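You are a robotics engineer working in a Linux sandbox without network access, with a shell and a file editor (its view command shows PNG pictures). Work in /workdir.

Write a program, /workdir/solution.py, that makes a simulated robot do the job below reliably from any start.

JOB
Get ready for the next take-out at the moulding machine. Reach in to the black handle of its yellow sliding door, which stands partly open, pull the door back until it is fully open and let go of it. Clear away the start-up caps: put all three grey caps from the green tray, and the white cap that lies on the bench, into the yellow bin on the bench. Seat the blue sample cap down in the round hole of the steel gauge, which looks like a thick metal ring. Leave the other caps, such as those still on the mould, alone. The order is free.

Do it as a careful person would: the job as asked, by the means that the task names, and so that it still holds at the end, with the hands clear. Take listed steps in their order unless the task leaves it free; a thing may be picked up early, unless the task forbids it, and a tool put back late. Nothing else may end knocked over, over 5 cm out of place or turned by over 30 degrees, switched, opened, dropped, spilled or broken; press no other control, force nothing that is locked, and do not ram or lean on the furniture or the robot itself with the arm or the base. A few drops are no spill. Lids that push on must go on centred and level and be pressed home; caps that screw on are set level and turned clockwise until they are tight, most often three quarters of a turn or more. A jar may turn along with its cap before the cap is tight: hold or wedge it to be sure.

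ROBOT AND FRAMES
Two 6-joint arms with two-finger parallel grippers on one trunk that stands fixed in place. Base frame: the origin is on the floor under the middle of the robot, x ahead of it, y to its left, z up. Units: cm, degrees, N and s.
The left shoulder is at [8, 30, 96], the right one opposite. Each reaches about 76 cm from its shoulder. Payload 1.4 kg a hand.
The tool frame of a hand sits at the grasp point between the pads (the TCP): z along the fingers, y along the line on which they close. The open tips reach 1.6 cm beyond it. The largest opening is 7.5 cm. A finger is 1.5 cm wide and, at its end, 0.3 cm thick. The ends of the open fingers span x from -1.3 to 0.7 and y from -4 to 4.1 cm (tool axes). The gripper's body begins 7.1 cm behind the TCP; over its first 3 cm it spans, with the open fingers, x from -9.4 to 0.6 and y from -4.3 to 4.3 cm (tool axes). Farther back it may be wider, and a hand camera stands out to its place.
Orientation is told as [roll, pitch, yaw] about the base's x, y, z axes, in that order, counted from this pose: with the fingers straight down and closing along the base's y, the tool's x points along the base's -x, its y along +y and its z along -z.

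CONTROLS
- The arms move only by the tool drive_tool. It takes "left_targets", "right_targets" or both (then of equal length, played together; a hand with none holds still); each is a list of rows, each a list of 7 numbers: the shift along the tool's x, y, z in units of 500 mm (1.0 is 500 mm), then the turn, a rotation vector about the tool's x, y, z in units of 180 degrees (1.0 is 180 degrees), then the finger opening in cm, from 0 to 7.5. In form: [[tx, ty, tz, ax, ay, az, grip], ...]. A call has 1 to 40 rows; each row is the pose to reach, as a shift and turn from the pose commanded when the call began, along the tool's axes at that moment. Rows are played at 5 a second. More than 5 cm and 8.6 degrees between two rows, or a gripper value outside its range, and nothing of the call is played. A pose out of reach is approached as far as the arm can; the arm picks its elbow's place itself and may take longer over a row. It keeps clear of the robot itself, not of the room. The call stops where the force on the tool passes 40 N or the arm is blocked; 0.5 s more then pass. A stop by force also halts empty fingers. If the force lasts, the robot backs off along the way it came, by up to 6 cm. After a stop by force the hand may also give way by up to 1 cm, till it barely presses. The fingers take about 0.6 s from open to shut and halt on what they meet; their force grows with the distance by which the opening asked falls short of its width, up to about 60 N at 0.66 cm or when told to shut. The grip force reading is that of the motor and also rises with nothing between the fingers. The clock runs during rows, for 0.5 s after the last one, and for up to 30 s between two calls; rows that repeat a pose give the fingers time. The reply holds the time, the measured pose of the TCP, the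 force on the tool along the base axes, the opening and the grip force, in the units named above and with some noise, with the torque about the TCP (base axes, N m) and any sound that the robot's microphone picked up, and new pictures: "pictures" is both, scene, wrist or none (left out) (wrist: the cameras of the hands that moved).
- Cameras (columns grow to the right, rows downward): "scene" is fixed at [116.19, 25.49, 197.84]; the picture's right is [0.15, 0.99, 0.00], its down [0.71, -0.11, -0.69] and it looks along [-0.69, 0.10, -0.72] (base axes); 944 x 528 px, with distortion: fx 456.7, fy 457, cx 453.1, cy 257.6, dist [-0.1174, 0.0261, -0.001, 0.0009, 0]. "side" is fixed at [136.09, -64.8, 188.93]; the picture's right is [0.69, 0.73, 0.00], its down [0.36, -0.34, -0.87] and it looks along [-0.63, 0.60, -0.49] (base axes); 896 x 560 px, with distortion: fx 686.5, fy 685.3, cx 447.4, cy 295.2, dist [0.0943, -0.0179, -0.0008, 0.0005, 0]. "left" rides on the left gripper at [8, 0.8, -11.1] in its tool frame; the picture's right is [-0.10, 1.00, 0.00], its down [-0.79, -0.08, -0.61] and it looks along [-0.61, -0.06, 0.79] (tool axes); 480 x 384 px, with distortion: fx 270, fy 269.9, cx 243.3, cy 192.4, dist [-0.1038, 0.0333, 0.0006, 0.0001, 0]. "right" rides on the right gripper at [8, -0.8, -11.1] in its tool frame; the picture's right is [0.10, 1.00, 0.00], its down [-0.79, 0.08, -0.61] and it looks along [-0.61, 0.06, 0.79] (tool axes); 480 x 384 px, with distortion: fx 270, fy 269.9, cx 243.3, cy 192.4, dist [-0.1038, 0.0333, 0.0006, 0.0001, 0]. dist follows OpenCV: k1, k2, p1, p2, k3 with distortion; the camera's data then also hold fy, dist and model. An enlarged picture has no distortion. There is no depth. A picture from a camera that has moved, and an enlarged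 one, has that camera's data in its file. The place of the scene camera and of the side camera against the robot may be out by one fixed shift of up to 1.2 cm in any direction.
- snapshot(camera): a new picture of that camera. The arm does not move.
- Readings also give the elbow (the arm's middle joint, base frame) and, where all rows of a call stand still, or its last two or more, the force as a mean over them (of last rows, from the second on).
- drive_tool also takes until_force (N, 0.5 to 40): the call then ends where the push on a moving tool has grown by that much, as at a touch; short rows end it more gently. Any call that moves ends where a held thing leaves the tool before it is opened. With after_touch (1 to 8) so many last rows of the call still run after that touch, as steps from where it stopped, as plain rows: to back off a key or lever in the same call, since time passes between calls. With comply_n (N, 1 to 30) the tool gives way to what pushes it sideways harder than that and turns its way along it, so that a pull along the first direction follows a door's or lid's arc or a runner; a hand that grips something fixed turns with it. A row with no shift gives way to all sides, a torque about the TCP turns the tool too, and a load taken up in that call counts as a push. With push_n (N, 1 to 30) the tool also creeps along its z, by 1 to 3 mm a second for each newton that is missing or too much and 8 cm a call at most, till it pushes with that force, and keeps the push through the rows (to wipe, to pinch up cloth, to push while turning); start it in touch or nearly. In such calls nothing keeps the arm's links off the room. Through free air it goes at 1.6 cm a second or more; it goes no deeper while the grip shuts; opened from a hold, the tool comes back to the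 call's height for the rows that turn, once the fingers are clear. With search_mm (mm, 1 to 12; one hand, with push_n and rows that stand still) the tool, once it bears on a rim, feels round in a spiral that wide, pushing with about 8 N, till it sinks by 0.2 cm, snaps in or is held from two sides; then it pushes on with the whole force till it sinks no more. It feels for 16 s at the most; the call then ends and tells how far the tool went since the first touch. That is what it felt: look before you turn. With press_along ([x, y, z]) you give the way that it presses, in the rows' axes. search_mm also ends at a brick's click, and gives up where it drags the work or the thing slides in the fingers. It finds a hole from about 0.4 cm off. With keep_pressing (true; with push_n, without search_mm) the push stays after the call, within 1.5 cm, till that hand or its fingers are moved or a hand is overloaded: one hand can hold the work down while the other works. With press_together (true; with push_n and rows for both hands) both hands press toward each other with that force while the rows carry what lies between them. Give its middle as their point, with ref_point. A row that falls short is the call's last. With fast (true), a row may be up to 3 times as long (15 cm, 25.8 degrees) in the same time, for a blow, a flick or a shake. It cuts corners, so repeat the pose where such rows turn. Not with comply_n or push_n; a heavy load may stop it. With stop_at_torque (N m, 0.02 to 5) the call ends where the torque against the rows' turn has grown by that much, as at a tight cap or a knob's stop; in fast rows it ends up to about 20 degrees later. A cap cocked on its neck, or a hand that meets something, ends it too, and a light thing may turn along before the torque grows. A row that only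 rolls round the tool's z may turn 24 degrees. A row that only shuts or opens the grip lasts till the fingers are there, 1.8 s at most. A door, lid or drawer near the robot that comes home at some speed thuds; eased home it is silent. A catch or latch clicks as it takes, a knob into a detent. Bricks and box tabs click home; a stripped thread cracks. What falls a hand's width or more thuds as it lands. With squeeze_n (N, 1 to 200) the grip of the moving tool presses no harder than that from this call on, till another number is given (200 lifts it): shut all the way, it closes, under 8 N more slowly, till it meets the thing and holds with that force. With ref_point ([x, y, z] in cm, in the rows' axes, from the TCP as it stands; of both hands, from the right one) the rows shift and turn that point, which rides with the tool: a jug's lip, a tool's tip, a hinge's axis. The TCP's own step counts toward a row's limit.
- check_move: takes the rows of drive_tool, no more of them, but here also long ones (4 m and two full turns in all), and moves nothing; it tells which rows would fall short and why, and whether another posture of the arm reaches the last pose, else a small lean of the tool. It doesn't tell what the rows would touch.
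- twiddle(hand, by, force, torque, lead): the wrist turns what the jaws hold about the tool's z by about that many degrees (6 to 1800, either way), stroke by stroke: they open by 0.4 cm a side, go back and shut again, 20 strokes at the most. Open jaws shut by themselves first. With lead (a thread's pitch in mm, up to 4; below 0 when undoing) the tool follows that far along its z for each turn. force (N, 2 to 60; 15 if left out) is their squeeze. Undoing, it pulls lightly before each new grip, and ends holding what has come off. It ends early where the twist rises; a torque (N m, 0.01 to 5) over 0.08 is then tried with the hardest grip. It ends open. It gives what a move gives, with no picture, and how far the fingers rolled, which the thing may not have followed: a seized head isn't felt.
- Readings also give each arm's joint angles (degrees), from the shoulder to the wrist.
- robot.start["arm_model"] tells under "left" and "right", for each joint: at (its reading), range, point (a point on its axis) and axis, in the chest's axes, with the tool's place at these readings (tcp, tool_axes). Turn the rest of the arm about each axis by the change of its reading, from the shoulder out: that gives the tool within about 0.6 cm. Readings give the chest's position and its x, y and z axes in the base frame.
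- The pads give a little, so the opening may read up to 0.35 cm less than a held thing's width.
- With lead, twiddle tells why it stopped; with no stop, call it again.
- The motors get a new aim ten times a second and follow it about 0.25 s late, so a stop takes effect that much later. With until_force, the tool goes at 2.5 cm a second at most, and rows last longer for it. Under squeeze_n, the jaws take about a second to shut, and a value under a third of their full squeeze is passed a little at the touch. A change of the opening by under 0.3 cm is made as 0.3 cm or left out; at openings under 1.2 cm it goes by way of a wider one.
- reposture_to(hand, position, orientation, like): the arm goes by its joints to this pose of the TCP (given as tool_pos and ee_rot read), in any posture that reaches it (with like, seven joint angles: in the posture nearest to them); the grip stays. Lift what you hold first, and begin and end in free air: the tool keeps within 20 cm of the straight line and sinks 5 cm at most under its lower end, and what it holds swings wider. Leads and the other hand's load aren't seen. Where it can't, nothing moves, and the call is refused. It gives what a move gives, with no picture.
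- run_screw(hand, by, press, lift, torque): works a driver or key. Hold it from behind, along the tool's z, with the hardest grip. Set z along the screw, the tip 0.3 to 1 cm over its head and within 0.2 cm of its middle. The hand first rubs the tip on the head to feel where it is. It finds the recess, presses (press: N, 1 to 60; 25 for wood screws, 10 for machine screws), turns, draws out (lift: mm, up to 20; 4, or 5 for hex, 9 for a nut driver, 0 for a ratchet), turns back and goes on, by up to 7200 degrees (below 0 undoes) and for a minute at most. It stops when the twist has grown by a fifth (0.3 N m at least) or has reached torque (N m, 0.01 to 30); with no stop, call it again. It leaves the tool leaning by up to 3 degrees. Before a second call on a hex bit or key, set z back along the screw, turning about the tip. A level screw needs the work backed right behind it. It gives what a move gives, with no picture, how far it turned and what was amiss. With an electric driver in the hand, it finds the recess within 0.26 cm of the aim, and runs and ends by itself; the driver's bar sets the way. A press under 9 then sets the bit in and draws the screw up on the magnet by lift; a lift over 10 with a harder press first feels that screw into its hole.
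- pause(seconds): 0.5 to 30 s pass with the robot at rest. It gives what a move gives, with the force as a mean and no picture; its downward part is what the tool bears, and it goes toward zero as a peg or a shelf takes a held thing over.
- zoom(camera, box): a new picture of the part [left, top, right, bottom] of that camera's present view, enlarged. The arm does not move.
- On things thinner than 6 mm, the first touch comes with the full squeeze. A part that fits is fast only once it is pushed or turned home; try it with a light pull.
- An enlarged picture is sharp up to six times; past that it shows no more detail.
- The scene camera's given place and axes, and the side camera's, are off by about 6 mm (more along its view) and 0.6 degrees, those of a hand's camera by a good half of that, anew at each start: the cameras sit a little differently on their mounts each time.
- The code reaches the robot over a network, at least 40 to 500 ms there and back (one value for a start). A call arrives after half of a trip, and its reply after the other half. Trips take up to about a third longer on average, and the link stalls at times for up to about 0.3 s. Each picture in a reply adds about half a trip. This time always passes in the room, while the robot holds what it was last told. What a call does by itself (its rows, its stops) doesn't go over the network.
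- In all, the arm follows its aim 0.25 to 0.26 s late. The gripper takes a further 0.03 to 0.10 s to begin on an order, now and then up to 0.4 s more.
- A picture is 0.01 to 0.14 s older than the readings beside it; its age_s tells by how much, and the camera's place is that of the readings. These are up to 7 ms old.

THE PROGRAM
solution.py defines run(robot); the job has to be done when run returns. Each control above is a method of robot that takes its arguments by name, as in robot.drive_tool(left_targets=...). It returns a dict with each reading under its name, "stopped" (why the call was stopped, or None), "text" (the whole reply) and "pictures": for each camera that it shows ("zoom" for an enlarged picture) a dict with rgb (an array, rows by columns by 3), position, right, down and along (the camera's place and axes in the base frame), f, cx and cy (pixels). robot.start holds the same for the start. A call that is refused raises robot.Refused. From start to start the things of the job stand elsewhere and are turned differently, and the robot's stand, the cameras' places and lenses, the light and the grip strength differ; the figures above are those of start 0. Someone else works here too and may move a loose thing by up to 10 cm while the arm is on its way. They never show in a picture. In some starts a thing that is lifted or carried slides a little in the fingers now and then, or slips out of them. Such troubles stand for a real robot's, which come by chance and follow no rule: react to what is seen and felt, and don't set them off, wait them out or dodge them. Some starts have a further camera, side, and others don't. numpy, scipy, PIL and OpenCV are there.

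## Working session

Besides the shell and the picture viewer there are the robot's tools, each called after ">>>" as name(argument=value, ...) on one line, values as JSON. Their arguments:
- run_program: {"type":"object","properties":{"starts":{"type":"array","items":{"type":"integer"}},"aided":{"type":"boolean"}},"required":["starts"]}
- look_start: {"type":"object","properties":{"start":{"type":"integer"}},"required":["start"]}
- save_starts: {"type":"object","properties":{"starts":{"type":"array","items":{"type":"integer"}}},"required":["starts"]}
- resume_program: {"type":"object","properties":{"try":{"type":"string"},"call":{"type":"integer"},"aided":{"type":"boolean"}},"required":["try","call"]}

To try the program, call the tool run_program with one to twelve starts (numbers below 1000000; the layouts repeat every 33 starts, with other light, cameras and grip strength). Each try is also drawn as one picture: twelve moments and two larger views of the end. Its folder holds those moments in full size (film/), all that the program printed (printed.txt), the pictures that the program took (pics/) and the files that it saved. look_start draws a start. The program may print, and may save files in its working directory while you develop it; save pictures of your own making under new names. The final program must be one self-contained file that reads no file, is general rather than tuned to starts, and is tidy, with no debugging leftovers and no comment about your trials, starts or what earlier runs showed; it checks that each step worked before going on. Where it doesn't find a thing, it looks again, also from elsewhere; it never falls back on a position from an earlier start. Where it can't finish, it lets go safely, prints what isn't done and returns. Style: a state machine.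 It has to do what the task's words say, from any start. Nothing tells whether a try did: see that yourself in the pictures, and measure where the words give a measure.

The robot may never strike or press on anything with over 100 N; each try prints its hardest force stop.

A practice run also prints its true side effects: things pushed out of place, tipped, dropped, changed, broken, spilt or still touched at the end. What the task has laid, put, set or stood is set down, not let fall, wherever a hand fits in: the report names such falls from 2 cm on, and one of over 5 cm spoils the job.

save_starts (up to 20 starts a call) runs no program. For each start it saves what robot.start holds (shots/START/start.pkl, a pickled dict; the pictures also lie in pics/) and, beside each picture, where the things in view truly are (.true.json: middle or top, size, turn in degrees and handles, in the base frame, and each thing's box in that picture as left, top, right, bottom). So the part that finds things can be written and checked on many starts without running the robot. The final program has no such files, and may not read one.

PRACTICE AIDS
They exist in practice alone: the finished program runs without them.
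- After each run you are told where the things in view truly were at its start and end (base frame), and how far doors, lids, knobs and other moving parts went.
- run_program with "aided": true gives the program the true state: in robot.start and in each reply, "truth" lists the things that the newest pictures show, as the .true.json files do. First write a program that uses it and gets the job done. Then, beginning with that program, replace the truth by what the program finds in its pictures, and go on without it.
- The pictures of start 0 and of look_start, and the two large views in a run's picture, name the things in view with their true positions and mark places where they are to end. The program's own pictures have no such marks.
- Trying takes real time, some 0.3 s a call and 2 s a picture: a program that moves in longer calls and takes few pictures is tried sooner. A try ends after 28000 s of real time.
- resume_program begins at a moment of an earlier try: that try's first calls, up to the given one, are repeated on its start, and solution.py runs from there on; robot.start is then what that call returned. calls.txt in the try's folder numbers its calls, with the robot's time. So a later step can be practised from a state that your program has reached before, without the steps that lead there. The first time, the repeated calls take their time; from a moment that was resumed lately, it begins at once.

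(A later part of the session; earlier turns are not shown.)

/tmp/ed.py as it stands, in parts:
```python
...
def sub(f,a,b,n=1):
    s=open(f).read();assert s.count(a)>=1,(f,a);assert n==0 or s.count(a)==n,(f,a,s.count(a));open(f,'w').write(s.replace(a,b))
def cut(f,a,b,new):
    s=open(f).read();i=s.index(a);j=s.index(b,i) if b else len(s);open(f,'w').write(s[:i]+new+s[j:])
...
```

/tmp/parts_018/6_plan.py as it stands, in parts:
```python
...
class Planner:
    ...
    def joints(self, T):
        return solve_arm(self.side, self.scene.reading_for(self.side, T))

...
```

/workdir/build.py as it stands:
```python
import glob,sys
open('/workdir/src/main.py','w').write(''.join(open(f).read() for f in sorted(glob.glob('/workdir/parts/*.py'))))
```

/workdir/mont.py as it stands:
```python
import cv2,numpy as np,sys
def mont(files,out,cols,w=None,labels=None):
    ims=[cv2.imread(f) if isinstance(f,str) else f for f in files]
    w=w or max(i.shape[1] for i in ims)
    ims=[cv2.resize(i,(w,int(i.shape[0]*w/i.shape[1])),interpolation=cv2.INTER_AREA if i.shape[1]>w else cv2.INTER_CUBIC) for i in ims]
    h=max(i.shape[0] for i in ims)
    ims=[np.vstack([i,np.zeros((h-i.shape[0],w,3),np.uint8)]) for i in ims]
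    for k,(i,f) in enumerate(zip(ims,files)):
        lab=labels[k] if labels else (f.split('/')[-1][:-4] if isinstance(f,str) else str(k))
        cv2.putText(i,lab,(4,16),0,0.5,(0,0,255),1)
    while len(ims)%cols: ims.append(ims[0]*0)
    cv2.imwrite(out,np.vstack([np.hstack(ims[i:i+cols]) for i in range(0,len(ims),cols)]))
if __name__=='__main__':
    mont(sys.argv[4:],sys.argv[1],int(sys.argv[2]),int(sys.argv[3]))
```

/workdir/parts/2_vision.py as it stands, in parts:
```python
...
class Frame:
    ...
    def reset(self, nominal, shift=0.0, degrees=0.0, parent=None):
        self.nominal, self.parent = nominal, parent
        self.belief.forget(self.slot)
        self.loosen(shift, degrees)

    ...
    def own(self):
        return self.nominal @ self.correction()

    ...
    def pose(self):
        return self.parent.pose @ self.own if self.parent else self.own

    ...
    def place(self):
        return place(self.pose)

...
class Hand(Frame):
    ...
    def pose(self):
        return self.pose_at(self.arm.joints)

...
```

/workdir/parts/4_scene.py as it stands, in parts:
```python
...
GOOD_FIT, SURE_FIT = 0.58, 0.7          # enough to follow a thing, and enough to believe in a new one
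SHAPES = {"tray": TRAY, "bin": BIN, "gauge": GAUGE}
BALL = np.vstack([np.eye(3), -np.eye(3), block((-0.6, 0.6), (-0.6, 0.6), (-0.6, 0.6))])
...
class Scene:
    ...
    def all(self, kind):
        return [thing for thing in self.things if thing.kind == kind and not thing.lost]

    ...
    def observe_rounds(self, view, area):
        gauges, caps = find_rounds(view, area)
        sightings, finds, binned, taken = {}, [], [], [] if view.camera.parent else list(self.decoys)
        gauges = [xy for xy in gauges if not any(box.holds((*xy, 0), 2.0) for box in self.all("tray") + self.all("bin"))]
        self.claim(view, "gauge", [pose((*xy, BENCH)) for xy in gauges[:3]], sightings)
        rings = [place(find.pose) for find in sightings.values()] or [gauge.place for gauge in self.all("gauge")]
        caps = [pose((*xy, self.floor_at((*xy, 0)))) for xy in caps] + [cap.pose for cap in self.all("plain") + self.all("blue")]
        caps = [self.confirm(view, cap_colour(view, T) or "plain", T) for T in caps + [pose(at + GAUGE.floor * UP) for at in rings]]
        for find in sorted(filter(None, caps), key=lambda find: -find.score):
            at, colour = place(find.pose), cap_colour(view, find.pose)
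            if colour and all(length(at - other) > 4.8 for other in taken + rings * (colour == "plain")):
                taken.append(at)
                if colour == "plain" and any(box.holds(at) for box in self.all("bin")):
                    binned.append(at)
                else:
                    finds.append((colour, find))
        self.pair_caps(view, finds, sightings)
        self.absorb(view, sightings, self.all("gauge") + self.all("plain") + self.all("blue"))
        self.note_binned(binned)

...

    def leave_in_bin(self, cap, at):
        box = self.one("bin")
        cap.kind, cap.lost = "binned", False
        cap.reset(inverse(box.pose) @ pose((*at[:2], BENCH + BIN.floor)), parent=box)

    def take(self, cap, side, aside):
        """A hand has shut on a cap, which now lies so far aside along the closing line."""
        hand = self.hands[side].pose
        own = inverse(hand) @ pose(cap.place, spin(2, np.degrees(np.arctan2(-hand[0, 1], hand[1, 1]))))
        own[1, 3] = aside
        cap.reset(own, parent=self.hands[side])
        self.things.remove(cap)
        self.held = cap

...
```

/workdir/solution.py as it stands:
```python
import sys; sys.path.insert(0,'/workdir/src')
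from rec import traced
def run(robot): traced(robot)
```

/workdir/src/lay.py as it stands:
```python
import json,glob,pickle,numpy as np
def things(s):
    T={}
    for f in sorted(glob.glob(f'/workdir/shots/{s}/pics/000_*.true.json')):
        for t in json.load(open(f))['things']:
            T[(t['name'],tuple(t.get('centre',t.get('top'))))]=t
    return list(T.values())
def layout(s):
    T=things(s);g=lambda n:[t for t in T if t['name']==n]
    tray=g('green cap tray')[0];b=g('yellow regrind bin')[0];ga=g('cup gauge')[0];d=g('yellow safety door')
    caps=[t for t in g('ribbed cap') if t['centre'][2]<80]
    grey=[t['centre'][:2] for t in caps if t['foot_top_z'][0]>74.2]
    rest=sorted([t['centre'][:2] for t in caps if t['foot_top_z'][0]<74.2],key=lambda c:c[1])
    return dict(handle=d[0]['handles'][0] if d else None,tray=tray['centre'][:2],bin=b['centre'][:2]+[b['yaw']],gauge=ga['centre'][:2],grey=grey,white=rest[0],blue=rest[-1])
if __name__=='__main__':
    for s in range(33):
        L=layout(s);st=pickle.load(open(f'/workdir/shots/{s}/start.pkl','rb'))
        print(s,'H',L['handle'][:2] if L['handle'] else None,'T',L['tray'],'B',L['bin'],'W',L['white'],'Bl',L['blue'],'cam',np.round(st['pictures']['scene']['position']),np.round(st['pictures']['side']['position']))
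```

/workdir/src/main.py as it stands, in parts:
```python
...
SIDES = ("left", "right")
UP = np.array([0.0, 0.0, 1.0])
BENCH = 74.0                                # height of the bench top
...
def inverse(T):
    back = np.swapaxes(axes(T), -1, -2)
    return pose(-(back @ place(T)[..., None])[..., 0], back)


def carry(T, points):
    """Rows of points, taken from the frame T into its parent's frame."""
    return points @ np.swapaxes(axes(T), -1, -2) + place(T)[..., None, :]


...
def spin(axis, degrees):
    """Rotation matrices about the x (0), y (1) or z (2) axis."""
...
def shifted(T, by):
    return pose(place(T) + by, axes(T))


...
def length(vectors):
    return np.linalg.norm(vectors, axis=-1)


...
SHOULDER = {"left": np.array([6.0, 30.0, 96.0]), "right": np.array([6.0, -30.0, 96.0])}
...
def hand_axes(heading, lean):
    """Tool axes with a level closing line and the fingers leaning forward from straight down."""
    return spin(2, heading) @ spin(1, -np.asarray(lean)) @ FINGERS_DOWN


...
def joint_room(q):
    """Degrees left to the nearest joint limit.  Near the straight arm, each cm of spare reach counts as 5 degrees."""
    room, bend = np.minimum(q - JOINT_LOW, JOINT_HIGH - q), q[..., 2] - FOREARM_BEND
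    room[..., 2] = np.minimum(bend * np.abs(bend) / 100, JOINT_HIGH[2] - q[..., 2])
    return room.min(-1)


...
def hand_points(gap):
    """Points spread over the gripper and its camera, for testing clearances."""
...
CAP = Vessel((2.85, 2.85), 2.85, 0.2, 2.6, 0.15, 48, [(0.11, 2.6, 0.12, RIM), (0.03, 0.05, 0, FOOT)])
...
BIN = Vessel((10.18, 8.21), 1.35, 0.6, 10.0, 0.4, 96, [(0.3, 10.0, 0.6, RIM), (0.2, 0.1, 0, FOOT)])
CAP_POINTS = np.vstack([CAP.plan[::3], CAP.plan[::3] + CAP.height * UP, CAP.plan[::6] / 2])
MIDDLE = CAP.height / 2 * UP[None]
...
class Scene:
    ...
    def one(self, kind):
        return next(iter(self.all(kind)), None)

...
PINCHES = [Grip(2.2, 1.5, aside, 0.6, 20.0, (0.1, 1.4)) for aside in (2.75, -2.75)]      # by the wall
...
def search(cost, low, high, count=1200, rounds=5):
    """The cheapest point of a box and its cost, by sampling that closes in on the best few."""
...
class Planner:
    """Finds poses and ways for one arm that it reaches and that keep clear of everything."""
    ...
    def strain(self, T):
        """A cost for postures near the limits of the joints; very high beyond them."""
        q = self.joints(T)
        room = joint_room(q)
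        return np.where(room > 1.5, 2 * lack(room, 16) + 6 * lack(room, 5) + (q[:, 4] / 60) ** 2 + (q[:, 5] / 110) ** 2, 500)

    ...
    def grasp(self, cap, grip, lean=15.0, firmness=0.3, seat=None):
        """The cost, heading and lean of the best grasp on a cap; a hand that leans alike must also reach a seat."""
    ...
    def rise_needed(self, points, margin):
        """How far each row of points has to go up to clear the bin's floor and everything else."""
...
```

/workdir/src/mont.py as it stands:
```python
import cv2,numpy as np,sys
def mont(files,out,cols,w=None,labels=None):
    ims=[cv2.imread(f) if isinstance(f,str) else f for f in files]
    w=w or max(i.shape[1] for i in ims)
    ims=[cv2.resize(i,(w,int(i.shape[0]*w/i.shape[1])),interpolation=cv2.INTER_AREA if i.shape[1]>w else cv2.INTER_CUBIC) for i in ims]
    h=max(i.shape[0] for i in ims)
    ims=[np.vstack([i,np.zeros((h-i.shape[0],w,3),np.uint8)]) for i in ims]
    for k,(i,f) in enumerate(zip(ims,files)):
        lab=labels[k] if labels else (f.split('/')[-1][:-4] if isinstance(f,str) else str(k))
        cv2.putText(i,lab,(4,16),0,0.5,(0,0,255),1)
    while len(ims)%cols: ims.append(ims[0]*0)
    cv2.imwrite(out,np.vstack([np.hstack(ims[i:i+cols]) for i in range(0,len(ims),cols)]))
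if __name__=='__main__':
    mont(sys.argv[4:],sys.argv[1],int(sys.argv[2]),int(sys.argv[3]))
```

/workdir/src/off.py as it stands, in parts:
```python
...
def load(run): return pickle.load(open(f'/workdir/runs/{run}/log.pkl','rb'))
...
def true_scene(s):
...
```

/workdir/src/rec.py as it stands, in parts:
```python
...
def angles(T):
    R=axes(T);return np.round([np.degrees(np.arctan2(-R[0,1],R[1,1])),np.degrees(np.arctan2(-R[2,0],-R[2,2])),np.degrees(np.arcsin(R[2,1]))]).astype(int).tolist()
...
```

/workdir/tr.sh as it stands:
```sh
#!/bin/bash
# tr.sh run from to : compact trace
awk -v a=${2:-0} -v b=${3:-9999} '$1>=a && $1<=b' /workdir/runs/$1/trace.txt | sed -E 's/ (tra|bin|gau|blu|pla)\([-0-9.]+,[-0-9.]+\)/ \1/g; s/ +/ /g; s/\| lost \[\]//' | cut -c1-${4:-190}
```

```bash
cd /workdir; ./tr.sh 022_start55 10 80 170; cat /tmp/q3.py
```

```text
 14 49 deliver left
 16 54 look bin*(75.7,6.1)err(-0.06,0.02)  inbin 0 held True [ 0.1 -2.63 1.21] tilt 11
 18 58 look bin*(75.8,6.0)err(-0.04,-0.08)  inbin 0 held True [ 0.34 -2.64 1.56] tilt 41
 19 63 release left [73.66 6.7 80.74] [-18, 61, 9] gap 0.29 cap z 79.28 tilt 35
 22 69 look bin  inbin 0
 22 69 find_start_up_cap left
 22 69 pick_start_up_cap left
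 24 80 look tra bin gau pla pla*(47.9,31.3)err(0.25,0.29)  inbin 0
 26 87 look tra pla pla*(47.9,31.3)err(0.30,0.29)  inbin 0
 31 98 deliver left
 33 102 look bin*(75.9,6.2)err(0.09,0.14)  inbin 0 held True [ 0.29 -2.68 1.51] tilt 6
 35 107 look bin*(76.0,6.2)err(0.19,0.08)  inbin 0 held True [ 0.24 -2.67 1.54] tilt 31
 36 112 release left [74.03 6.58 80.85] [-20, 61, 8] gap 0.34 cap z 79.54 tilt 26
 39 117 look bin  inbin 0
 39 117 find_start_up_cap left
 39 117 pick_start_up_cap left
 41 129 look tra bin gau blu pla*(47.6,37.8)err(0.25,0.30)  inbin 0
 43 136 look tra pla*(47.7,37.8)err(0.33,0.29)  inbin 0
 46 144 deliver left
 48 150 look bin*(75.8,6.3)err(0.08,0.19)  inbin 0 held True [ 0.13 -2.65 1.25] tilt 9
 50 154 look bin*(75.9,6.3)err(0.17,0.20)  inbin 0 held True [ 0.12 -2.68 1.24] tilt 35
 51 159 release left [74.26 6.68 82.06] [-19, 62, 8] gap 0.36 cap z 80.99 tilt 31
 54 164 look bin  inbin 0
 54 164 find_start_up_cap left
 54 164 pick_start_up_cap left
 56 181 look bin pla*(41.7,-0.4)err(0.37,0.27)  inbin 0
 58 185 look bin pla*(41.8,-0.6)err(0.46,0.09)  inbin 0
 61 193 deliver left
 63 197 look bin*(75.9,6.5)err(0.17,0.40)  inbin 1 held True [ 0.37 -2.71 1.41] tilt 5
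 65 202 look bin*(75.9,6.3)err(0.25,0.21)  inbin 1 held True [ 0.36 -2.72 1.48] tilt 29
 66 206 SETBACK the hand does not get down into the bin [75.49 6.04 84.73] gap 0.36
 66 206 recover left
 68 211 deliver left
 70 215 look bin*(75.8,6.5)err(0.15,0.40)  inbin 1 held True [ 0.35 -2.71 1.43] tilt 6
 72 220 look bin*(75.9,6.3)err(0.24,0.17)  inbin 1 held True [ 0.37 -2.74 1.46] tilt 33
 73 225 release left [74.81 6.57 83.82] [-18, 64, 8] gap 0.33 cap z 82.47 tilt 31
 76 230 look bin  inbin 1
 76 230 find_start_up_cap left
 76 230 pick_sample left
 78 238 look tra gau blu*(47.2,61.5)err(0.37,0.23)  inbin 1
 80 243 look blu*(46.9,61.4)err(0.08,0.14)  inbin 1
import sys;sys.path.insert(0,'/workdir/src')
from off import *
for s in range(int(sys.argv[1]),33,2):
    sc=true_scene(s);P={h:Planner(sc,h) for h in SIDES};t=time.time();c,h,l=P['left'].grasp(sc.one('blue'),HIGH_CLASP,seat=sc.one('gauge'))
    o=['blue %.0f/%d'%(c,l)];box=sc.one('bin')
    for cap in sc.all('plain'):
        opts=[]
        for side in SIDES:
            for grip in PINCHES:
                for lean,firm in((15,.3),(38,2)):
                    c,h,l=P[side].grasp(cap,grip,lean,firm)
                    if c>25:continue
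                    held=inverse(grip.pose(cap.place,h,l))@pose(cap.place)
                    c2,T=P[side].drop(held,1.5);opts.append((c+c2,side,c,l,T,held))
                    if c2<9:break
        if not opts:o.append('none');continue
        c,side,cg,l,T,held=min(opts,key=lambda o:o[0]);m=carry(T@held,MIDDLE)[0]
        o.append('%s %.0f+%.0f l%d>%d fall %.1f rm %.1f'%(side[0],cg,c-cg,l,angles(T)[1],m[2]-75.7,P[side].room(T[None],1.6,held)[0]))
        sc.leave_in_bin(cap,m)
    print(s,' | '.join(o),round(time.time()-t),flush=True)
```

View /workdir/runs/022_start55/film.png

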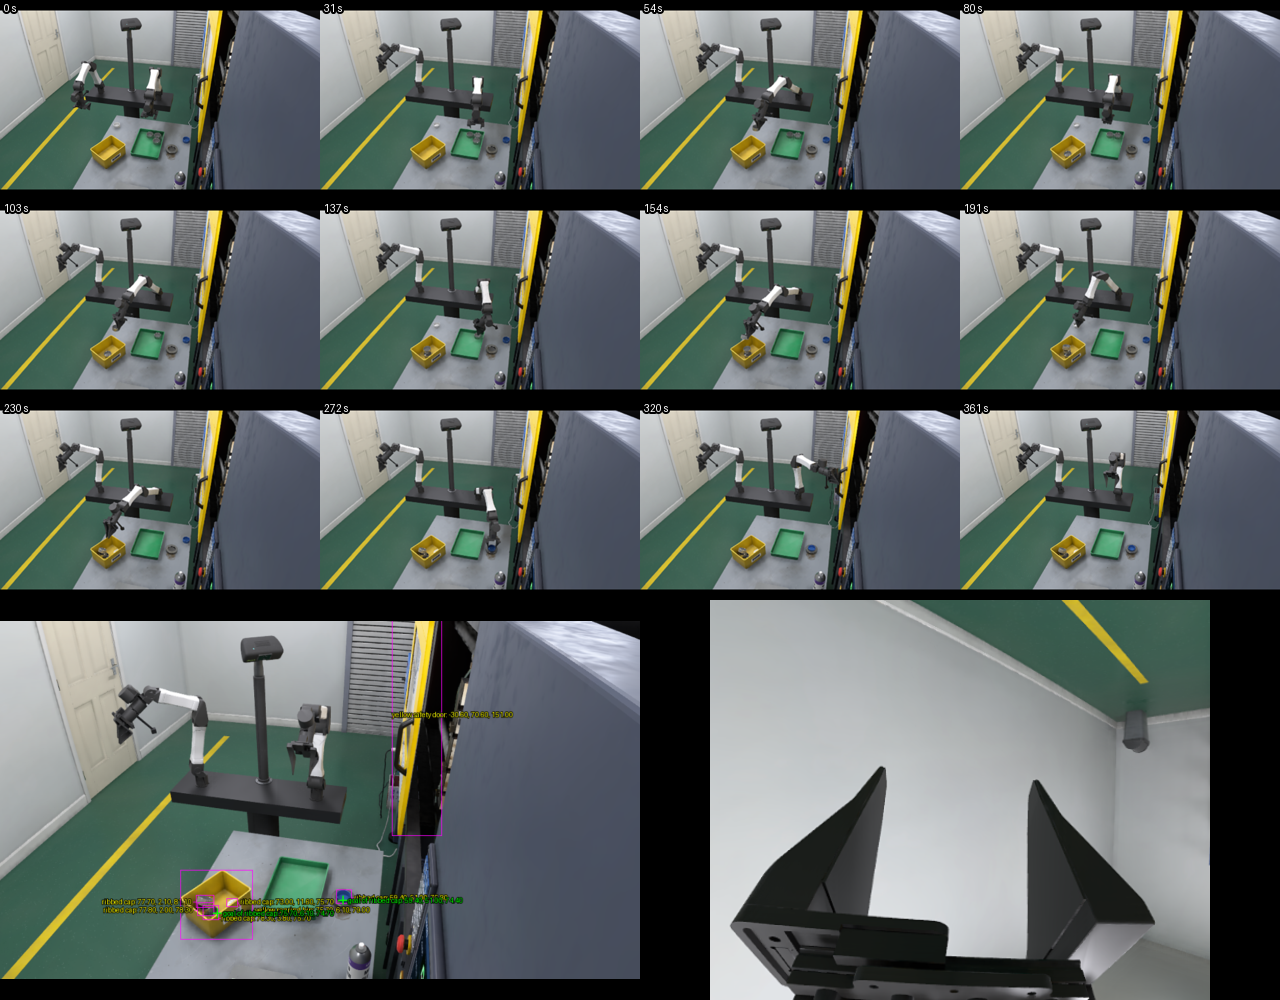

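```bash
cd /workdir; python3 mont.py /tmp/m.png 3 480 runs/022_start55/ov/0{18,22,35,39,50,54,65,72,76}.jpg; python3 - <<'E'
import sys;sys.path.insert(0,'/workdir/src')
from off import *
for s in range(33):
    sc=true_scene(s);b=sc.one('bin');print(s,np.round(b.place[:2],1),round(np.degrees(np.arctan2(b.pose[1,0],b.pose[0,0]))),[round(length((b.place-SHOULDER[h])[:2]),1) for h in SIDES])
E
```

```text
0 [62.6 -1.3] 0 [np.float64(64.7), np.float64(63.5)]
1 [60.9 -8.5] 60 [np.float64(67.1), np.float64(59.0)]
2 [ 73.5 -14.5] 171 [np.float64(80.8), np.float64(69.3)]
3 [ 58.3   9.1] 6 [np.float64(56.3), np.float64(65.3)]
4 [ 65.8   3.2] -139 [np.float64(65.5), np.float64(68.4)]
5 [58.1 -1.7] -23 [np.float64(61.0), np.float64(59.3)]
6 [62.8 -3.7] -110 [np.float64(66.0), np.float64(62.6)]
7 [ 57.4   6.3] 93 [np.float64(56.6), np.float64(62.9)]
8 [ 60.7   4.9] 19 [np.float64(60.2), np.float64(64.9)]
9 [ 76.3 -20.8] -55 [np.float64(86.7), np.float64(70.9)]
10 [ 59.8   6.3] 0 [np.float64(58.8), np.float64(64.9)]
11 [ 56.1   0.7] 2 [np.float64(58.0), np.float64(58.8)]
12 [ 67.5   0.8] 171 [np.float64(68.1), np.float64(68.8)]
13 [ 53.9 -12.8] -148 [np.float64(64.2), np.float64(50.9)]
14 [58.4 -7.2] -146 [np.float64(64.3), np.float64(57.1)]
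15 [61.8 -3.3] 36 [np.float64(65.0), np.float64(61.9)]
16 [58.  -4.9] 0 [np.float64(62.6), np.float64(57.7)]
17 [ 63.  -15.8] 0 [np.float64(73.1), np.float64(58.7)]
18 [62.9 -3.1] 60 [np.float64(65.8), np.float64(62.9)]
19 [ 64.3   3.2] -132 [np.float64(64.2), np.float64(67.1)]
20 [58.  -0.6] 0 [np.float64(60.3), np.float64(59.7)]
21 [58.  -0.1] 0 [np.float64(60.1), np.float64(60.0)]
22 [ 75.8   6.1] 152 [np.float64(73.8), np.float64(78.6)]
23 [ 60.1   4.5] -81 [np.float64(59.8), np.float64(64.2)]
24 [ 57.6   8.9] 179 [np.float64(55.7), np.float64(64.6)]
25 [ 74.9 -23.4] 8 [np.float64(87.2), np.float64(69.2)]
26 [ 59.    5.4] 87 [np.float64(58.4), np.float64(63.7)]
27 [59.9 -0.3] 160 [np.float64(61.8), np.float64(61.5)]
28 [64.8 -5.4] 3 [np.float64(68.6), np.float64(63.7)]
29 [73.6 -7.1] -4 [np.float64(77.1), np.float64(71.4)]
30 [ 61.5   2.9] -165 [np.float64(61.8), np.float64(64.5)]
31 [ 63.6   6.3] 19 [np.float64(62.3), np.float64(68.1)]
32 [63.  -1.3] 0 [np.float64(65.0), np.float64(63.8)]
```

View /tmp/m.png

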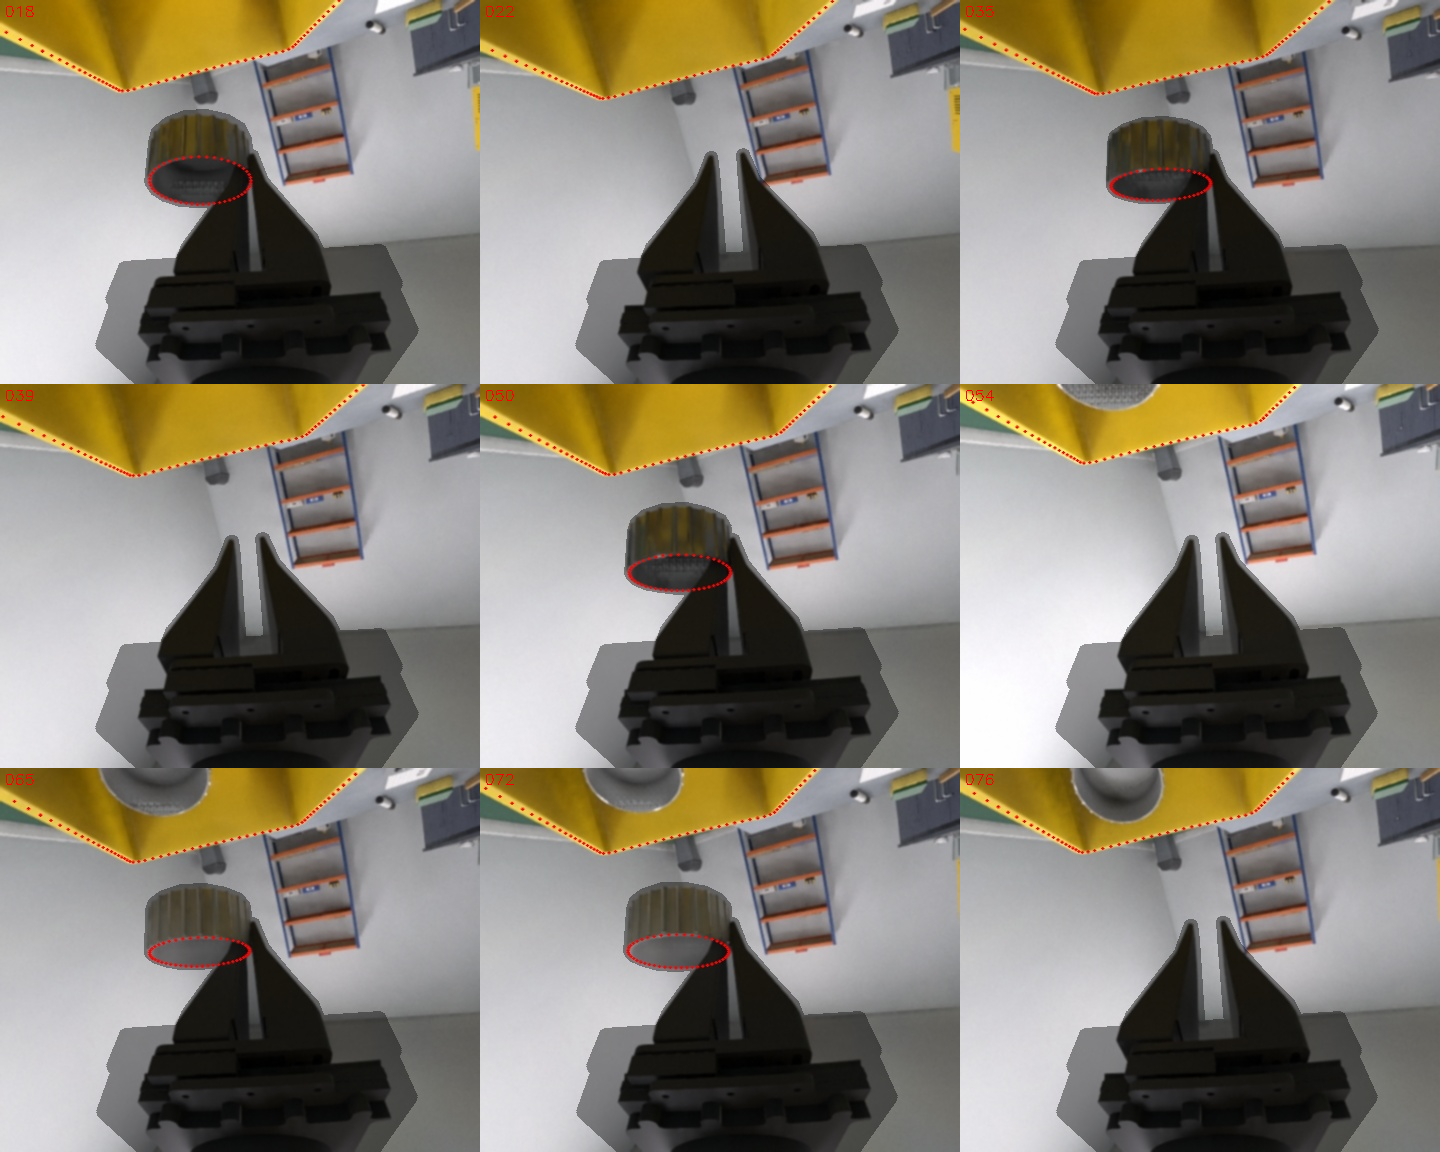

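```bash
cd /workdir; export OMP_NUM_THREADS=1 OPENBLAS_NUM_THREADS=1; cat src/off.py; cat > /tmp/f1.py <<'E'
import sys;sys.path.insert(0,'/workdir/src')
from off import *
s=int(sys.argv[1]);side=sys.argv[2];lean0=float(sys.argv[3])
sc=true_scene(s);P=Planner(sc,side);box=sc.one('bin')
bearing = np.degrees(np.arctan2(*(box.place - SHOULDER[side])[1::-1]))
print('bin',box.place,'bearing',bearing,'shoulder in bin frame',carry(inverse(box.pose),SHOULDER[side][None])[0])
for grip in PINCHES:
    held=inverse(grip.pose(np.zeros(3),0,lean0));middle=carry(held,MIDDLE)[0]
    print('aside',grip.aside)
    for y in np.linspace(4.4,-4.4,5):
        row=[]
        for x in np.linspace(-6.4,6.4,7):
            def poses(v):
                R = hand_axes(bearing + v[:, 0], v[:, 1]) @ spin(2, v[:, 2])
                T = pose(carry(box.pose, np.array([[x,y,0]]) + MIDDLE + BIN.floor * UP) - R @ middle, R)
                ok, fall = joint_room(P.joints(shifted(T, 2 * UP))) > 0, np.full(len(v), 99.0)
                if ok.any(): fall[ok] = np.maximum(P.rise_needed(carry(T[ok], hand_points(1.5)), 1.0),P.rise_needed(carry(T[ok] @ held, CAP_POINTS), .5))
                return shifted(T, fall[:, None] * UP), fall
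            def cost(v):
                T,f=poses(v);return f+(P.strain(T)>400)*50
            v,c=search(cost,(-45,0,-90),(45,70,90),600,4)
            row.append('%4.1f(%3d,%2d,%3d)'%(min(c,99),*v) if c<20 else ' '*16)
        print('%4.1f'%y,' '.join(row))
E
python3 /tmp/f1.py 22 left 38
```

```text
import sys,pickle,time,types; sys.path.insert(0,'/workdir/src')
import numpy as np,cv2,main
from main import *
from lay import layout
from mont import mont
from rec import draw,angles
np.set_printoptions(precision=2,suppress=True,linewidth=170,sign=' ')
def arms_of(st): return {h:Arm(types.SimpleNamespace(start=st),h) for h in SIDES}
def errors(sc,L):
    true={'tray':[L['tray']],'bin':[L['bin'][:2]],'gauge':[L['gauge']],'blue':[L['blue']],'plain':L['grey']+[L['white']]}
    out=[];E=[]
    for k,P in true.items():
        got=[t.place[:2] for t in sc.all(k)]
        for p in P:
            e=min([g-p for g in got],key=np.linalg.norm,default=np.array([99,99.]))
            if length(e)>3.5: out.append('MISS '+k)
            else:E.append(e)
        out+=['FALSE %s %s'%(k,g) for g in got if min(length(g-np.array(P)))>3.5]
    E=np.array(E) if E else np.zeros((1,2))
    return out,E.mean(0),length(E-E.mean(0)).max()
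def load(run): return pickle.load(open(f'/workdir/runs/{run}/log.pkl','rb'))
def start(s): return pickle.load(open(f'/workdir/shots/{s}/start.pkl','rb'))
def true_scene(s):
    st=start(s);arms=arms_of(st);sc=Scene(st,arms);L=layout(s)
    for h in SIDES: arms[h].joints=PARK[h];arms[h].pose=tool_pose(h,PARK[h])
    sc.door.reset(pose(L['handle']))
    sc.add('tray',pose((*L['tray'],74)));sc.add('bin',pose((*L['bin'][:2],74),spin(2,L['bin'][2])));sc.add('gauge',pose((*L['gauge'],74)))
    sc.add('blue',pose((*L['blue'],74)))
    for c in L['grey']+[L['white']]: sc.add('plain',pose((*c,74)))
    for t in sc.things:t.witnesses={1,2}
    return sc
def replay(run,upto=9999,each=None):
    """feeds the pictures of a recorded run to a new scene; each(n,cam,view,sc,reply) after every look"""
    log=load(run);st=log[0][2];arms=arms_of(st);sc=Scene(st,arms)
    for cam,p in sorted(st['pictures'].items(),key=lambda i:i[0] in SIDES):
        v=sc.view(cam,p);sc.observe(v)
    hs=None
    for n,(name,kw,r) in enumerate(log):
        if n==0: continue
        if n>upto: break
        h=next((s for s in SIDES if s+'_targets' in kw),kw.get('hand'))
        if h and 'left_tool_pos' in r:
            arms[h].read(r);g=arms[h].gap;H=sc.hands[h].pose
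            if name=='drive_tool':
                cmd=kw[h+'_targets'][-1][6]
                if sc.held and h==hs and cmd>0:
                    c=sc.let_go(h);b=sc.one('bin')
                    if b and b.holds(c.place) and c.kind=='plain': sc.leave_in_bin(c,c.place)
                elif 'squeeze_n' in kw and H[2,3]<85 and (.1<g<1.4 or 4.8<g<6.2) and not sc.held:
                    c=min([t for t in sc.things if t.shape is CAP and t.kind!='binned'],key=lambda t:length(t.place-place(H))+9*t.lost)
                    a=carry(inverse(H),c.place[None])[0,1];sc.take(c,h,0 if g>3 else 2.75*np.sign(a));hs=h
        for cam,p in r.get('pictures',{}).items():
            cam=kw['camera'] if cam=='zoom' else cam
            if n==upto: return sc,cam,p,r
            v=sc.view(cam,p)
            if cam in SIDES and sc.hands[cam].pose[2,3]>108 and sc.hands[cam].pose[2,2]>-.55:
                if sc.door.observe(v):
                    for t in sc.things:t.lost|=t.place[1]>sc.door.wall-2
            else:
                sc.observe(v)
                if each: each(n,cam,v,sc,r)
    return sc
NAMES={'tray':'green cap tray','bin':'yellow regrind bin','gauge':'cup gauge'}
def true_of(t,truth): return min([x for x in truth if x['name']==NAMES.get(t.kind,'ribbed cap')],key=lambda x:length(np.array(x['centre'])-t.place),default=None)
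bin [ 75.8   6.1  74. ] bearing -18.901556514354 shoulder in bin frame [ 72.85  11.67  22.  ]
aside 2.75
 4.4                                    9.2( 30,70,-90)  8.3(-18,70,-88)  7.9(-24,65,-76)  7.3(-27,59,-87)  8.3(-45,62,-42)
 2.2                                    4.9( 16,70,-68)  5.4( 20,60,-74)  5.1(-24,58, -9)  5.6(-17,50, -9)  6.1( 33,55,-75)
 0.0                                   10.0(-12,61, 57)  5.4(-15,66, -2)  4.9(-15,56, -3)  5.5( -4,50,  2)  6.1( 35,54,-76)
-2.2                                   10.5(-14,62, 61)  5.4(-16,66, -4)  5.0( -3,57,  3)  5.6( -1,51,  4)  6.1( 35,54,-76)
-4.4                                   10.8(-15,67, 51)  7.9(-14,70, -4)  7.9(-14,62, -5)  7.8(-25,56,  1)  8.1(-21,50, -4)
aside -2.75
 4.4                                    9.3(-17,69, 61)  7.9(  3,62,  0)  7.8( 24,56, -8)  6.8( 13,53, 86)  7.8(  4,45,  4)
 2.2                                    6.9(-19,68, 76)  5.4( -3,66,  5)  4.5( 11,57, 16)  5.5(  9,51, 13)  6.2(-45,54, 80)
 0.0                                   10.0( 19,57,-72)  5.4( -2,66,  3)  4.6( 15,59, 18)  5.5(  7,51, 10)  6.3(-42,54, 80)
-2.2                                   10.4( 21,59,-71)  5.4(  0,68, 16)  4.8( 22,61, 21)  5.6( 23,55, 21)  6.3(-43,55, 80)
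-4.4                                   11.0( 20,62,-74)  7.5( 10,70, 73)  7.0( 13,61, 83)  6.7( 13,54, 90)  8.2( 35,66, 36)
```

```bash
cd /workdir; export OMP_NUM_THREADS=1 OPENBLAS_NUM_THREADS=1; python3 - <<'E'
import sys;sys.path.insert(0,'/tmp');from ed import *
cut(S,'    def leave_in_bin(self, cap, at):','    def take(self, cap, side, aside):','''    def leave_in_bin(self, cap, at):
        """A cap is in the bin at this place.  Caps that overlap there are taken to be piled in the order they came."""
        box, earlier = self.one("bin"), []
        cap.kind, cap.lost = "binned", False
        for each in self.all("binned"):
            xy = (at if each is cap else each.place)[:2]
            tops = [under[2] + CAP.height for under in earlier if length(under[:2] - xy) < CAP_SPACING]
            earlier.append(np.r_[xy, max(tops, default=BENCH + BIN.floor)])
            each.reset(inverse(box.pose) @ pose(earlier[-1]), parent=box)

''')
sub(S,'length(at - other) > 4.8 for','length(at - other) > CAP_SPACING for')
sub(S,'SHAPES = {"tray"','CAP_SPACING = 4.8                       # two caps that seem closer than this do not stand side by side\nSHAPES = {"tray"')
E
cat /tmp/ed.py; python3 build.py; sed -n '/def leave_in_bin/,/def let_go/p' parts/4_scene.py; cat > /tmp/q5.py <<'E'
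import sys;sys.path.insert(0,'/workdir/src')
from off import *
for s in map(int,sys.argv[1:]):
    sc=true_scene(s);t=time.time();box=sc.one('bin');o=[]
    for cap in sorted(sc.all('plain'),key=lambda c:length(c.place-sc.one('tray').place)):
        options=[]
        for side in sorted(SIDES, key=lambda side: length(SHOULDER[side] - cap.place)):
            planner = Planner(sc, side)
            for wish, grip in product(((15.0, 0.3), (38.0, 2.0)), PINCHES):
                cost, heading, lean = planner.grasp(cap, grip, *wish)
                if cost < 45 and not (options and min(options)[0] < 7):
                    held=inverse(grip.pose(np.zeros(3), heading, lean))
                    drop,T = planner.drop(held, grip.released)
                    options.append((cost + min(drop, 55 - lean / 8), side, grip, lean,drop,T,held))
        c,side,grip,l,drop,T,held=min(options,key=lambda o:o[0]);m=carry(T@held,MIDDLE)[0]
        sc.things.remove(cap);sc.things.append(cap);sc.leave_in_bin(cap,m)
        o.append('%s%+d c%.0f d%.0f l%d>%d fall %.1f at %s'%(side[0],np.sign(grip.aside),c,drop,l,angles(T)[1],m[2]-75.7,np.round(cap.own[:3,3],1)))
    print(s,round(time.time()-t),'\n   '+'\n   '.join(o),flush=True)
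E
python3 /tmp/q5.py 22 12 4 & python3 /tmp/q5.py 31 19 28; wait
```

```text
import re
def sub(f,a,b,n=1):
    s=open(f).read();assert s.count(a)>=1,(f,a);assert n==0 or s.count(a)==n,(f,a,s.count(a));open(f,'w').write(s.replace(a,b))
def cut(f,a,b,new):
    s=open(f).read();i=s.index(a);j=s.index(b,i) if b else len(s);open(f,'w').write(s[:i]+new+s[j:])
G,V,D,S,A,P,J=['/workdir/parts/'+n for n in '1_geometry.py 2_vision.py 3_door.py 4_scene.py 5_arm.py 6_plan.py 7_job.py'.split()]
    def leave_in_bin(self, cap, at):
        """A cap is in the bin at this place.  Caps that overlap there are taken to be piled in the order they came."""
        box, earlier = self.one("bin"), []
        cap.kind, cap.lost = "binned", False
        for each in self.all("binned"):
            xy = (at if each is cap else each.place)[:2]
            tops = [under[2] + CAP.height for under in earlier if length(under[:2] - xy) < CAP_SPACING]
            earlier.append(np.r_[xy, max(tops, default=BENCH + BIN.floor)])
            each.reset(inverse(box.pose) @ pose(earlier[-1]), parent=box)

    def take(self, cap, side, aside):
        """A hand has shut on a cap, which now lies so far aside along the closing line."""
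        hand = self.hands[side].pose
        own = inverse(hand) @ pose(cap.place, spin(2, np.degrees(np.arctan2(-hand[0, 1], hand[1, 1]))))
        own[1, 3] = aside
        cap.reset(own, parent=self.hands[side])
        self.things.remove(cap)
        self.held = cap

    def let_go(self, side):
31 25 
   l+1 c4 d4 l14>22 fall 0.8 at [-5.1  3.4  0.4]
   l+1 c6 d6 l15>23 fall 1.3 at [-5.2 -3.3  0.4]
   l+1 c6 d6 l14>20 fall 1.1 at [ 4.   3.3  0.4]
   l-1 c10 d10 l14>26 fall 1.4 at [-0.3 -1.   0.4]
22 36 
   l-1 c34 d32 l35>60 fall 3.4 at [ 0.7  2.9  0.4]
   l-1 c33 d32 l37>60 fall 3.4 at [ 0.8  2.8  3. ]
   l-1 c43 d43 l12>10 fall 4.1 at [ 6.   2.8  0.4]
   l-1 c43 d43 l14>10 fall 4.1 at [ 6.   2.7  3. ]
19 33 
   l+1 c7 d7 l15>38 fall 1.4 at [-5.6 -0.9  0.4]
   l+1 c7 d7 l14>13 fall 1.4 at [ 6.2 -0.8  0.4]
   l-1 c9 d8 l36>34 fall 1.1 at [ 0.8 -1.5  0.4]
   r+1 c10 d10 l38>36 fall 1.7 at [ 2.7  3.3  0.4]
12 34 
   l+1 c7 d7 l16>40 fall 1.3 at [ 2.3 -3.9  0.4]
   l+1 c8 d8 l37>38 fall 1.4 at [ 3.2  2.5  0.4]
   l-1 c16 d16 l12>17 fall 2.0 at [-3.6 -4.1  0.4]
   r+1 c15 d14 l37>30 fall 1.9 at [-2.8  3.   0.4]
28 42 
   l+1 c7 d7 l38>37 fall 1.2 at [-3.5  0.8  0.4]
   r+1 c12 d9 l48>38 fall 1.4 at [ 2.3 -1.6  0.4]
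   l-1 c15 d15 l37>26 fall 1.9 at [ 1.8  3.7  0.4]
   r-1 c14 d14 l37>28 fall 2.0 at [-3.3 -3.9  3. ]
4 37 
   l-1 c6 d6 l13>36 fall 1.3 at [ 5.8 -0.8  0.4]
   l-1 c8 d7 l37>39 fall 1.3 at [-3.7 -1.4  0.4]
   l+1 c12 d12 l37>30 fall 1.7 at [ 2.7  3.6  0.4]
   l-1 c14 d14 l14>28 fall 1.8 at [ 0.8 -2.8  3. ]
```

```bash
cd /workdir; export OMP_NUM_THREADS=1 OPENBLAS_NUM_THREADS=1; python3 - <<'E'
import sys;sys.path.insert(0,'/workdir/src')
from off import *
log=load('022_start58')
for n,(name,kw,r) in enumerate(log):
    if r.get('stopped'):
        for k in range(n-6,n+5):
            nm,kw,r=log[k];print(k,nm,r.get('stopped'),r.get('left_tool_pos'),r.get('left_wrist_force'),r.get('left_finger_gap'),r.get('right_tool_pos'),r.get('right_wrist_force'))
E
tail -12 runs/022_start58/trace.txt | cut -c1-200; cat src/rec.py
```

```text
157 drive_tool None [44.92, 40.1, 120.83] [12.6, 9.7, 1.5] 2.94 [27.54, -55.76, 117.62] [1.7, -0.8, 0.8]
158 drive_tool None [43.91, 40.1, 120.86] [16.4, 9.2, 1.6] 2.95 [27.55, -55.76, 117.62] [0.5, -0.8, -0.1]
159 drive_tool None [43.03, 40.12, 120.85] [12.9, 11.4, 1.4] 2.95 [27.54, -55.76, 117.62] [0.5, 0.1, 0.6]
160 drive_tool None [42.05, 40.14, 120.82] [13.5, 11.5, 2.3] 2.96 [27.54, -55.76, 117.62] [0.6, 0.1, -0.5]
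161 drive_tool None [41.16, 40.16, 120.83] [12.1, 11.0, 1.3] 2.96 [27.54, -55.76, 117.62] [0.5, 0.2, 1.3]
162 drive_tool None [40.49, 40.16, 120.87] [17.9, 14.2, 3.5] 2.96 [27.54, -55.76, 117.62] [0.9, -0.1, -0.2]
163 drive_tool stopped in row 2 (left hand): the force on the tool passed its limit at 40 N (the readings are from after the stop); the commanded pose is now the measured one [40.69, 40.19, 120.8] [-0.5, 4.3, -0.1] 2.94 [27.54, -55.76, 117.62] [0.3, 0.2, 0.1]
164 drive_tool None [40.68, 40.21, 120.77] [0.3, 4.1, -0.6] 2.94 [27.54, -55.76, 117.62] [0.0, -0.7, 0.2]
165 drive_tool None [40.58, 40.21, 120.74] [2.0, 2.2, -1.9] 6.04 [27.54, -55.76, 117.62] [0.2, 0.3, 0.5]
166 drive_tool None [35.45, 36.22, 119.22] [2.2, 1.2, 1.5] 6.04 [27.54, -55.76, 117.62] [-0.1, -0.2, 0.0]
167 snapshot None None None None None None
115   351    look tra(66.6,6.6) gau*(68.6,25.7)err(0.16,-0.35) blu(68.6,25.7) | lost [] inbin 4
115   351       blue-gauge [ 0.05 -0.01  0.16] tilt 1.9 true [ 0.  -0.1  0.1] 0 gauge [68.4, 26.2, 75.0] F [2.3 0.3 1.1]
115   351 grip_handle left
121   368 pull_door left
163   422    ! stopped in row 2 (left hand): the force on the tool passed its limit at 40 N (the readings are from after the stop); the commanded pose is now the measured one 
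167   428 inspect left
170   438    look tra(66.6,6.6) gau(68.6,25.7) bin(75.0,-23.2) blu(68.7,25.7) | lost [] inbin 4
170   438       blue-gauge [ 0.08 -0.02  0.13] tilt 1.7 true None 0 gauge None F [2.4 0.6 3.8]
171   438    look tra(66.6,6.6) gau(68.6,25.7) bin(75.0,-23.3) blu(68.7,25.7) | lost [] inbin 4
171   438       blue-gauge [ 0.1  -0.01  0.1 ] tilt 1.7 true None 0 gauge None F [2.4 0.6 3.8]
171   438 finish left
171   438 end, real 926 s cpu 99
import pickle,time,numpy as np,cv2,main
from main import *
class Rec:
    """development wrapper that records every call"""
    def __init__(s,robot): s.robot=robot;s.start=robot.start;s.Refused=robot.Refused;s.log=[('start',{},robot.start)];s.n=0;s.truth={};s.keep(robot.start);s.f=open('trace.txt','w');s.t=0
    def keep(s,r):
        if r.get('truth'): s.truth=r['truth']
    def __getattr__(s,name):
        def call(**kw):
            s.n+=1;r=getattr(s.robot,name)(**kw);s.log.append((name,kw,r));s.keep(r);s.t=r.get('time',s.t)
            if r.get('stopped') or 'push_n' in kw: s.say('   !',r.get('stopped'),r['text'][:r['text'].find('time')][:300].replace('\n',' '))
            return r
        return call
    def say(s,*a): print('%3d %5.0f'%(s.n,s.t),*a,file=s.f,flush=True)
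    def save(s): pickle.dump(s.log,open('log.pkl','wb'))
def draw(view,sc,k=1):
    im=cv2.resize((view.image*(0.6+0.4*view.free[...,None])).astype(np.uint8)[...,::-1],None,fx=k,fy=k,interpolation=cv2.INTER_CUBIC)
    for t in sc.things+([sc.held] if sc.held else []):
        ok=visible_edges(view,t,sc.standing()) if t is not sc.held else t.shape.kinds==RIM
        col=(255,0,255) if t.lost else (0,0,255) if t.seen else (0,200,255)
        if ok.any():
          for u in (view.project(carry(t.pose,t.shape.points[ok]))+.5)*k-.5: cv2.circle(im,tuple((u*8).astype(int).tolist()),8,col,-1,cv2.LINE_AA,3)
    return im
def angles(T):
    R=axes(T);return np.round([np.degrees(np.arctan2(-R[0,1],R[1,1])),np.degrees(np.arctan2(-R[2,0],-R[2,2])),np.degrees(np.arcsin(R[2,1]))]).astype(int).tolist()
def traced(robot,Base=None):
    import os;os.makedirs('ov',exist_ok=True)
    np.set_printoptions(precision=2,suppress=True,linewidth=200)
    rec=Rec(robot);job=(Base or Job)(rec);sc=job.scene;O=sc.observe
    def observe(view,focus=None):
        t=time.process_time();O(view,focus);cv2.imwrite('ov/%03d%s.jpg'%(rec.n,'' if rec.n else '_%d'%len(os.listdir('ov'))),draw(view,sc))
        tr=[np.array(x['centre']) for x in rec.truth if x['name'] in('ribbed cap','cup gauge','green cap tray','yellow regrind bin')]
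        def d(th):
            e=min([(th.place-c)[:2] for c in tr],key=length,default=None)
            return '%s%s(%.1f,%.1f)'%(th.kind[:3],'*' if th is focus else '',*th.place[:2])+('' if e is None or th is not focus else 'err(%.2f,%.2f)'%tuple(e))
        rec.say('   look',' '.join(d(th) for th in sc.things if th.seen),'| lost',[th.kind for th in sc.things if th.lost],'inbin',sc.most_in_bin,
            *(['held',sc.held.seen,np.round(carry(sc.held.own,MIDDLE)[0],2),'tilt %.0f'%tilt(sc.held.pose)] if sc.held else []))
        ga,bl=sc.one('gauge'),sc.held if sc.held and sc.held.kind=='blue' else sc.one('blue')
        if ga and bl and length(ga.place-bl.place)<8:
            tg=[x for x in rec.truth if x['name']=='cup gauge'];tb=[x for x in rec.truth if x['name']=='ribbed cap']
            tb=min(tb,key=lambda x:length(np.array(x['centre'])-bl.place),default=None)
            rec.say('      blue-gauge',carry(bl.pose,MIDDLE)[0]-ga.place-(0,0,1.7),'tilt %.1f'%tilt(bl.pose),'true',np.array(tb['centre'])-tg[0]['centre']-(0,0,.7) if tg and tb else None,tb and tb.get('tilt'),'gauge',tg[0]['centre'] if tg else None,'F',job.arm.force)
    sc.observe=observe
    def wrap(name):
        f=getattr(job,name)
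        def g(*a,**k):
            if name not in('release','take'):rec.say(name,job.side)
            else: rec.say('  ',name,job.side,place(job.hand),angles(job.hand),'gap',job.arm.gap,*([ 'cap z %.2f tilt %.0f'%(carry(job.hand@job.held,MIDDLE)[0,2],tilt(job.hand@job.held))] if sc.held else []))
            try: return f(*a,**k)
            except (Setback,robot.Refused) as e:
                if name not in('release','take'):rec.say('SETBACK',e,place(job.hand),'gap',job.arm.gap)
                raise
        g.__name__=name;setattr(job,name,g)
    for n in 'find_start_up_cap free_sample find_door recover inspect finish pick_start_up_cap pick_sample deliver set_aside lower_cap offer_sample insert_sample check_sample press_sample grip_handle pull_door release'.split():
        if hasattr(job,n):wrap(n)
    t=time.time()
    try: job.run()
    finally: rec.say('end, real %.0f s cpu %.0f'%(time.time()-t,time.process_time()));rec.save()
```

```bash
cd /workdir; python3 build.py; cp src/main.py solution.py; python3 -c "import solution"; rm -rf __pycache__; awk 'length>130' solution.py | wc -l
```

```text
5
```

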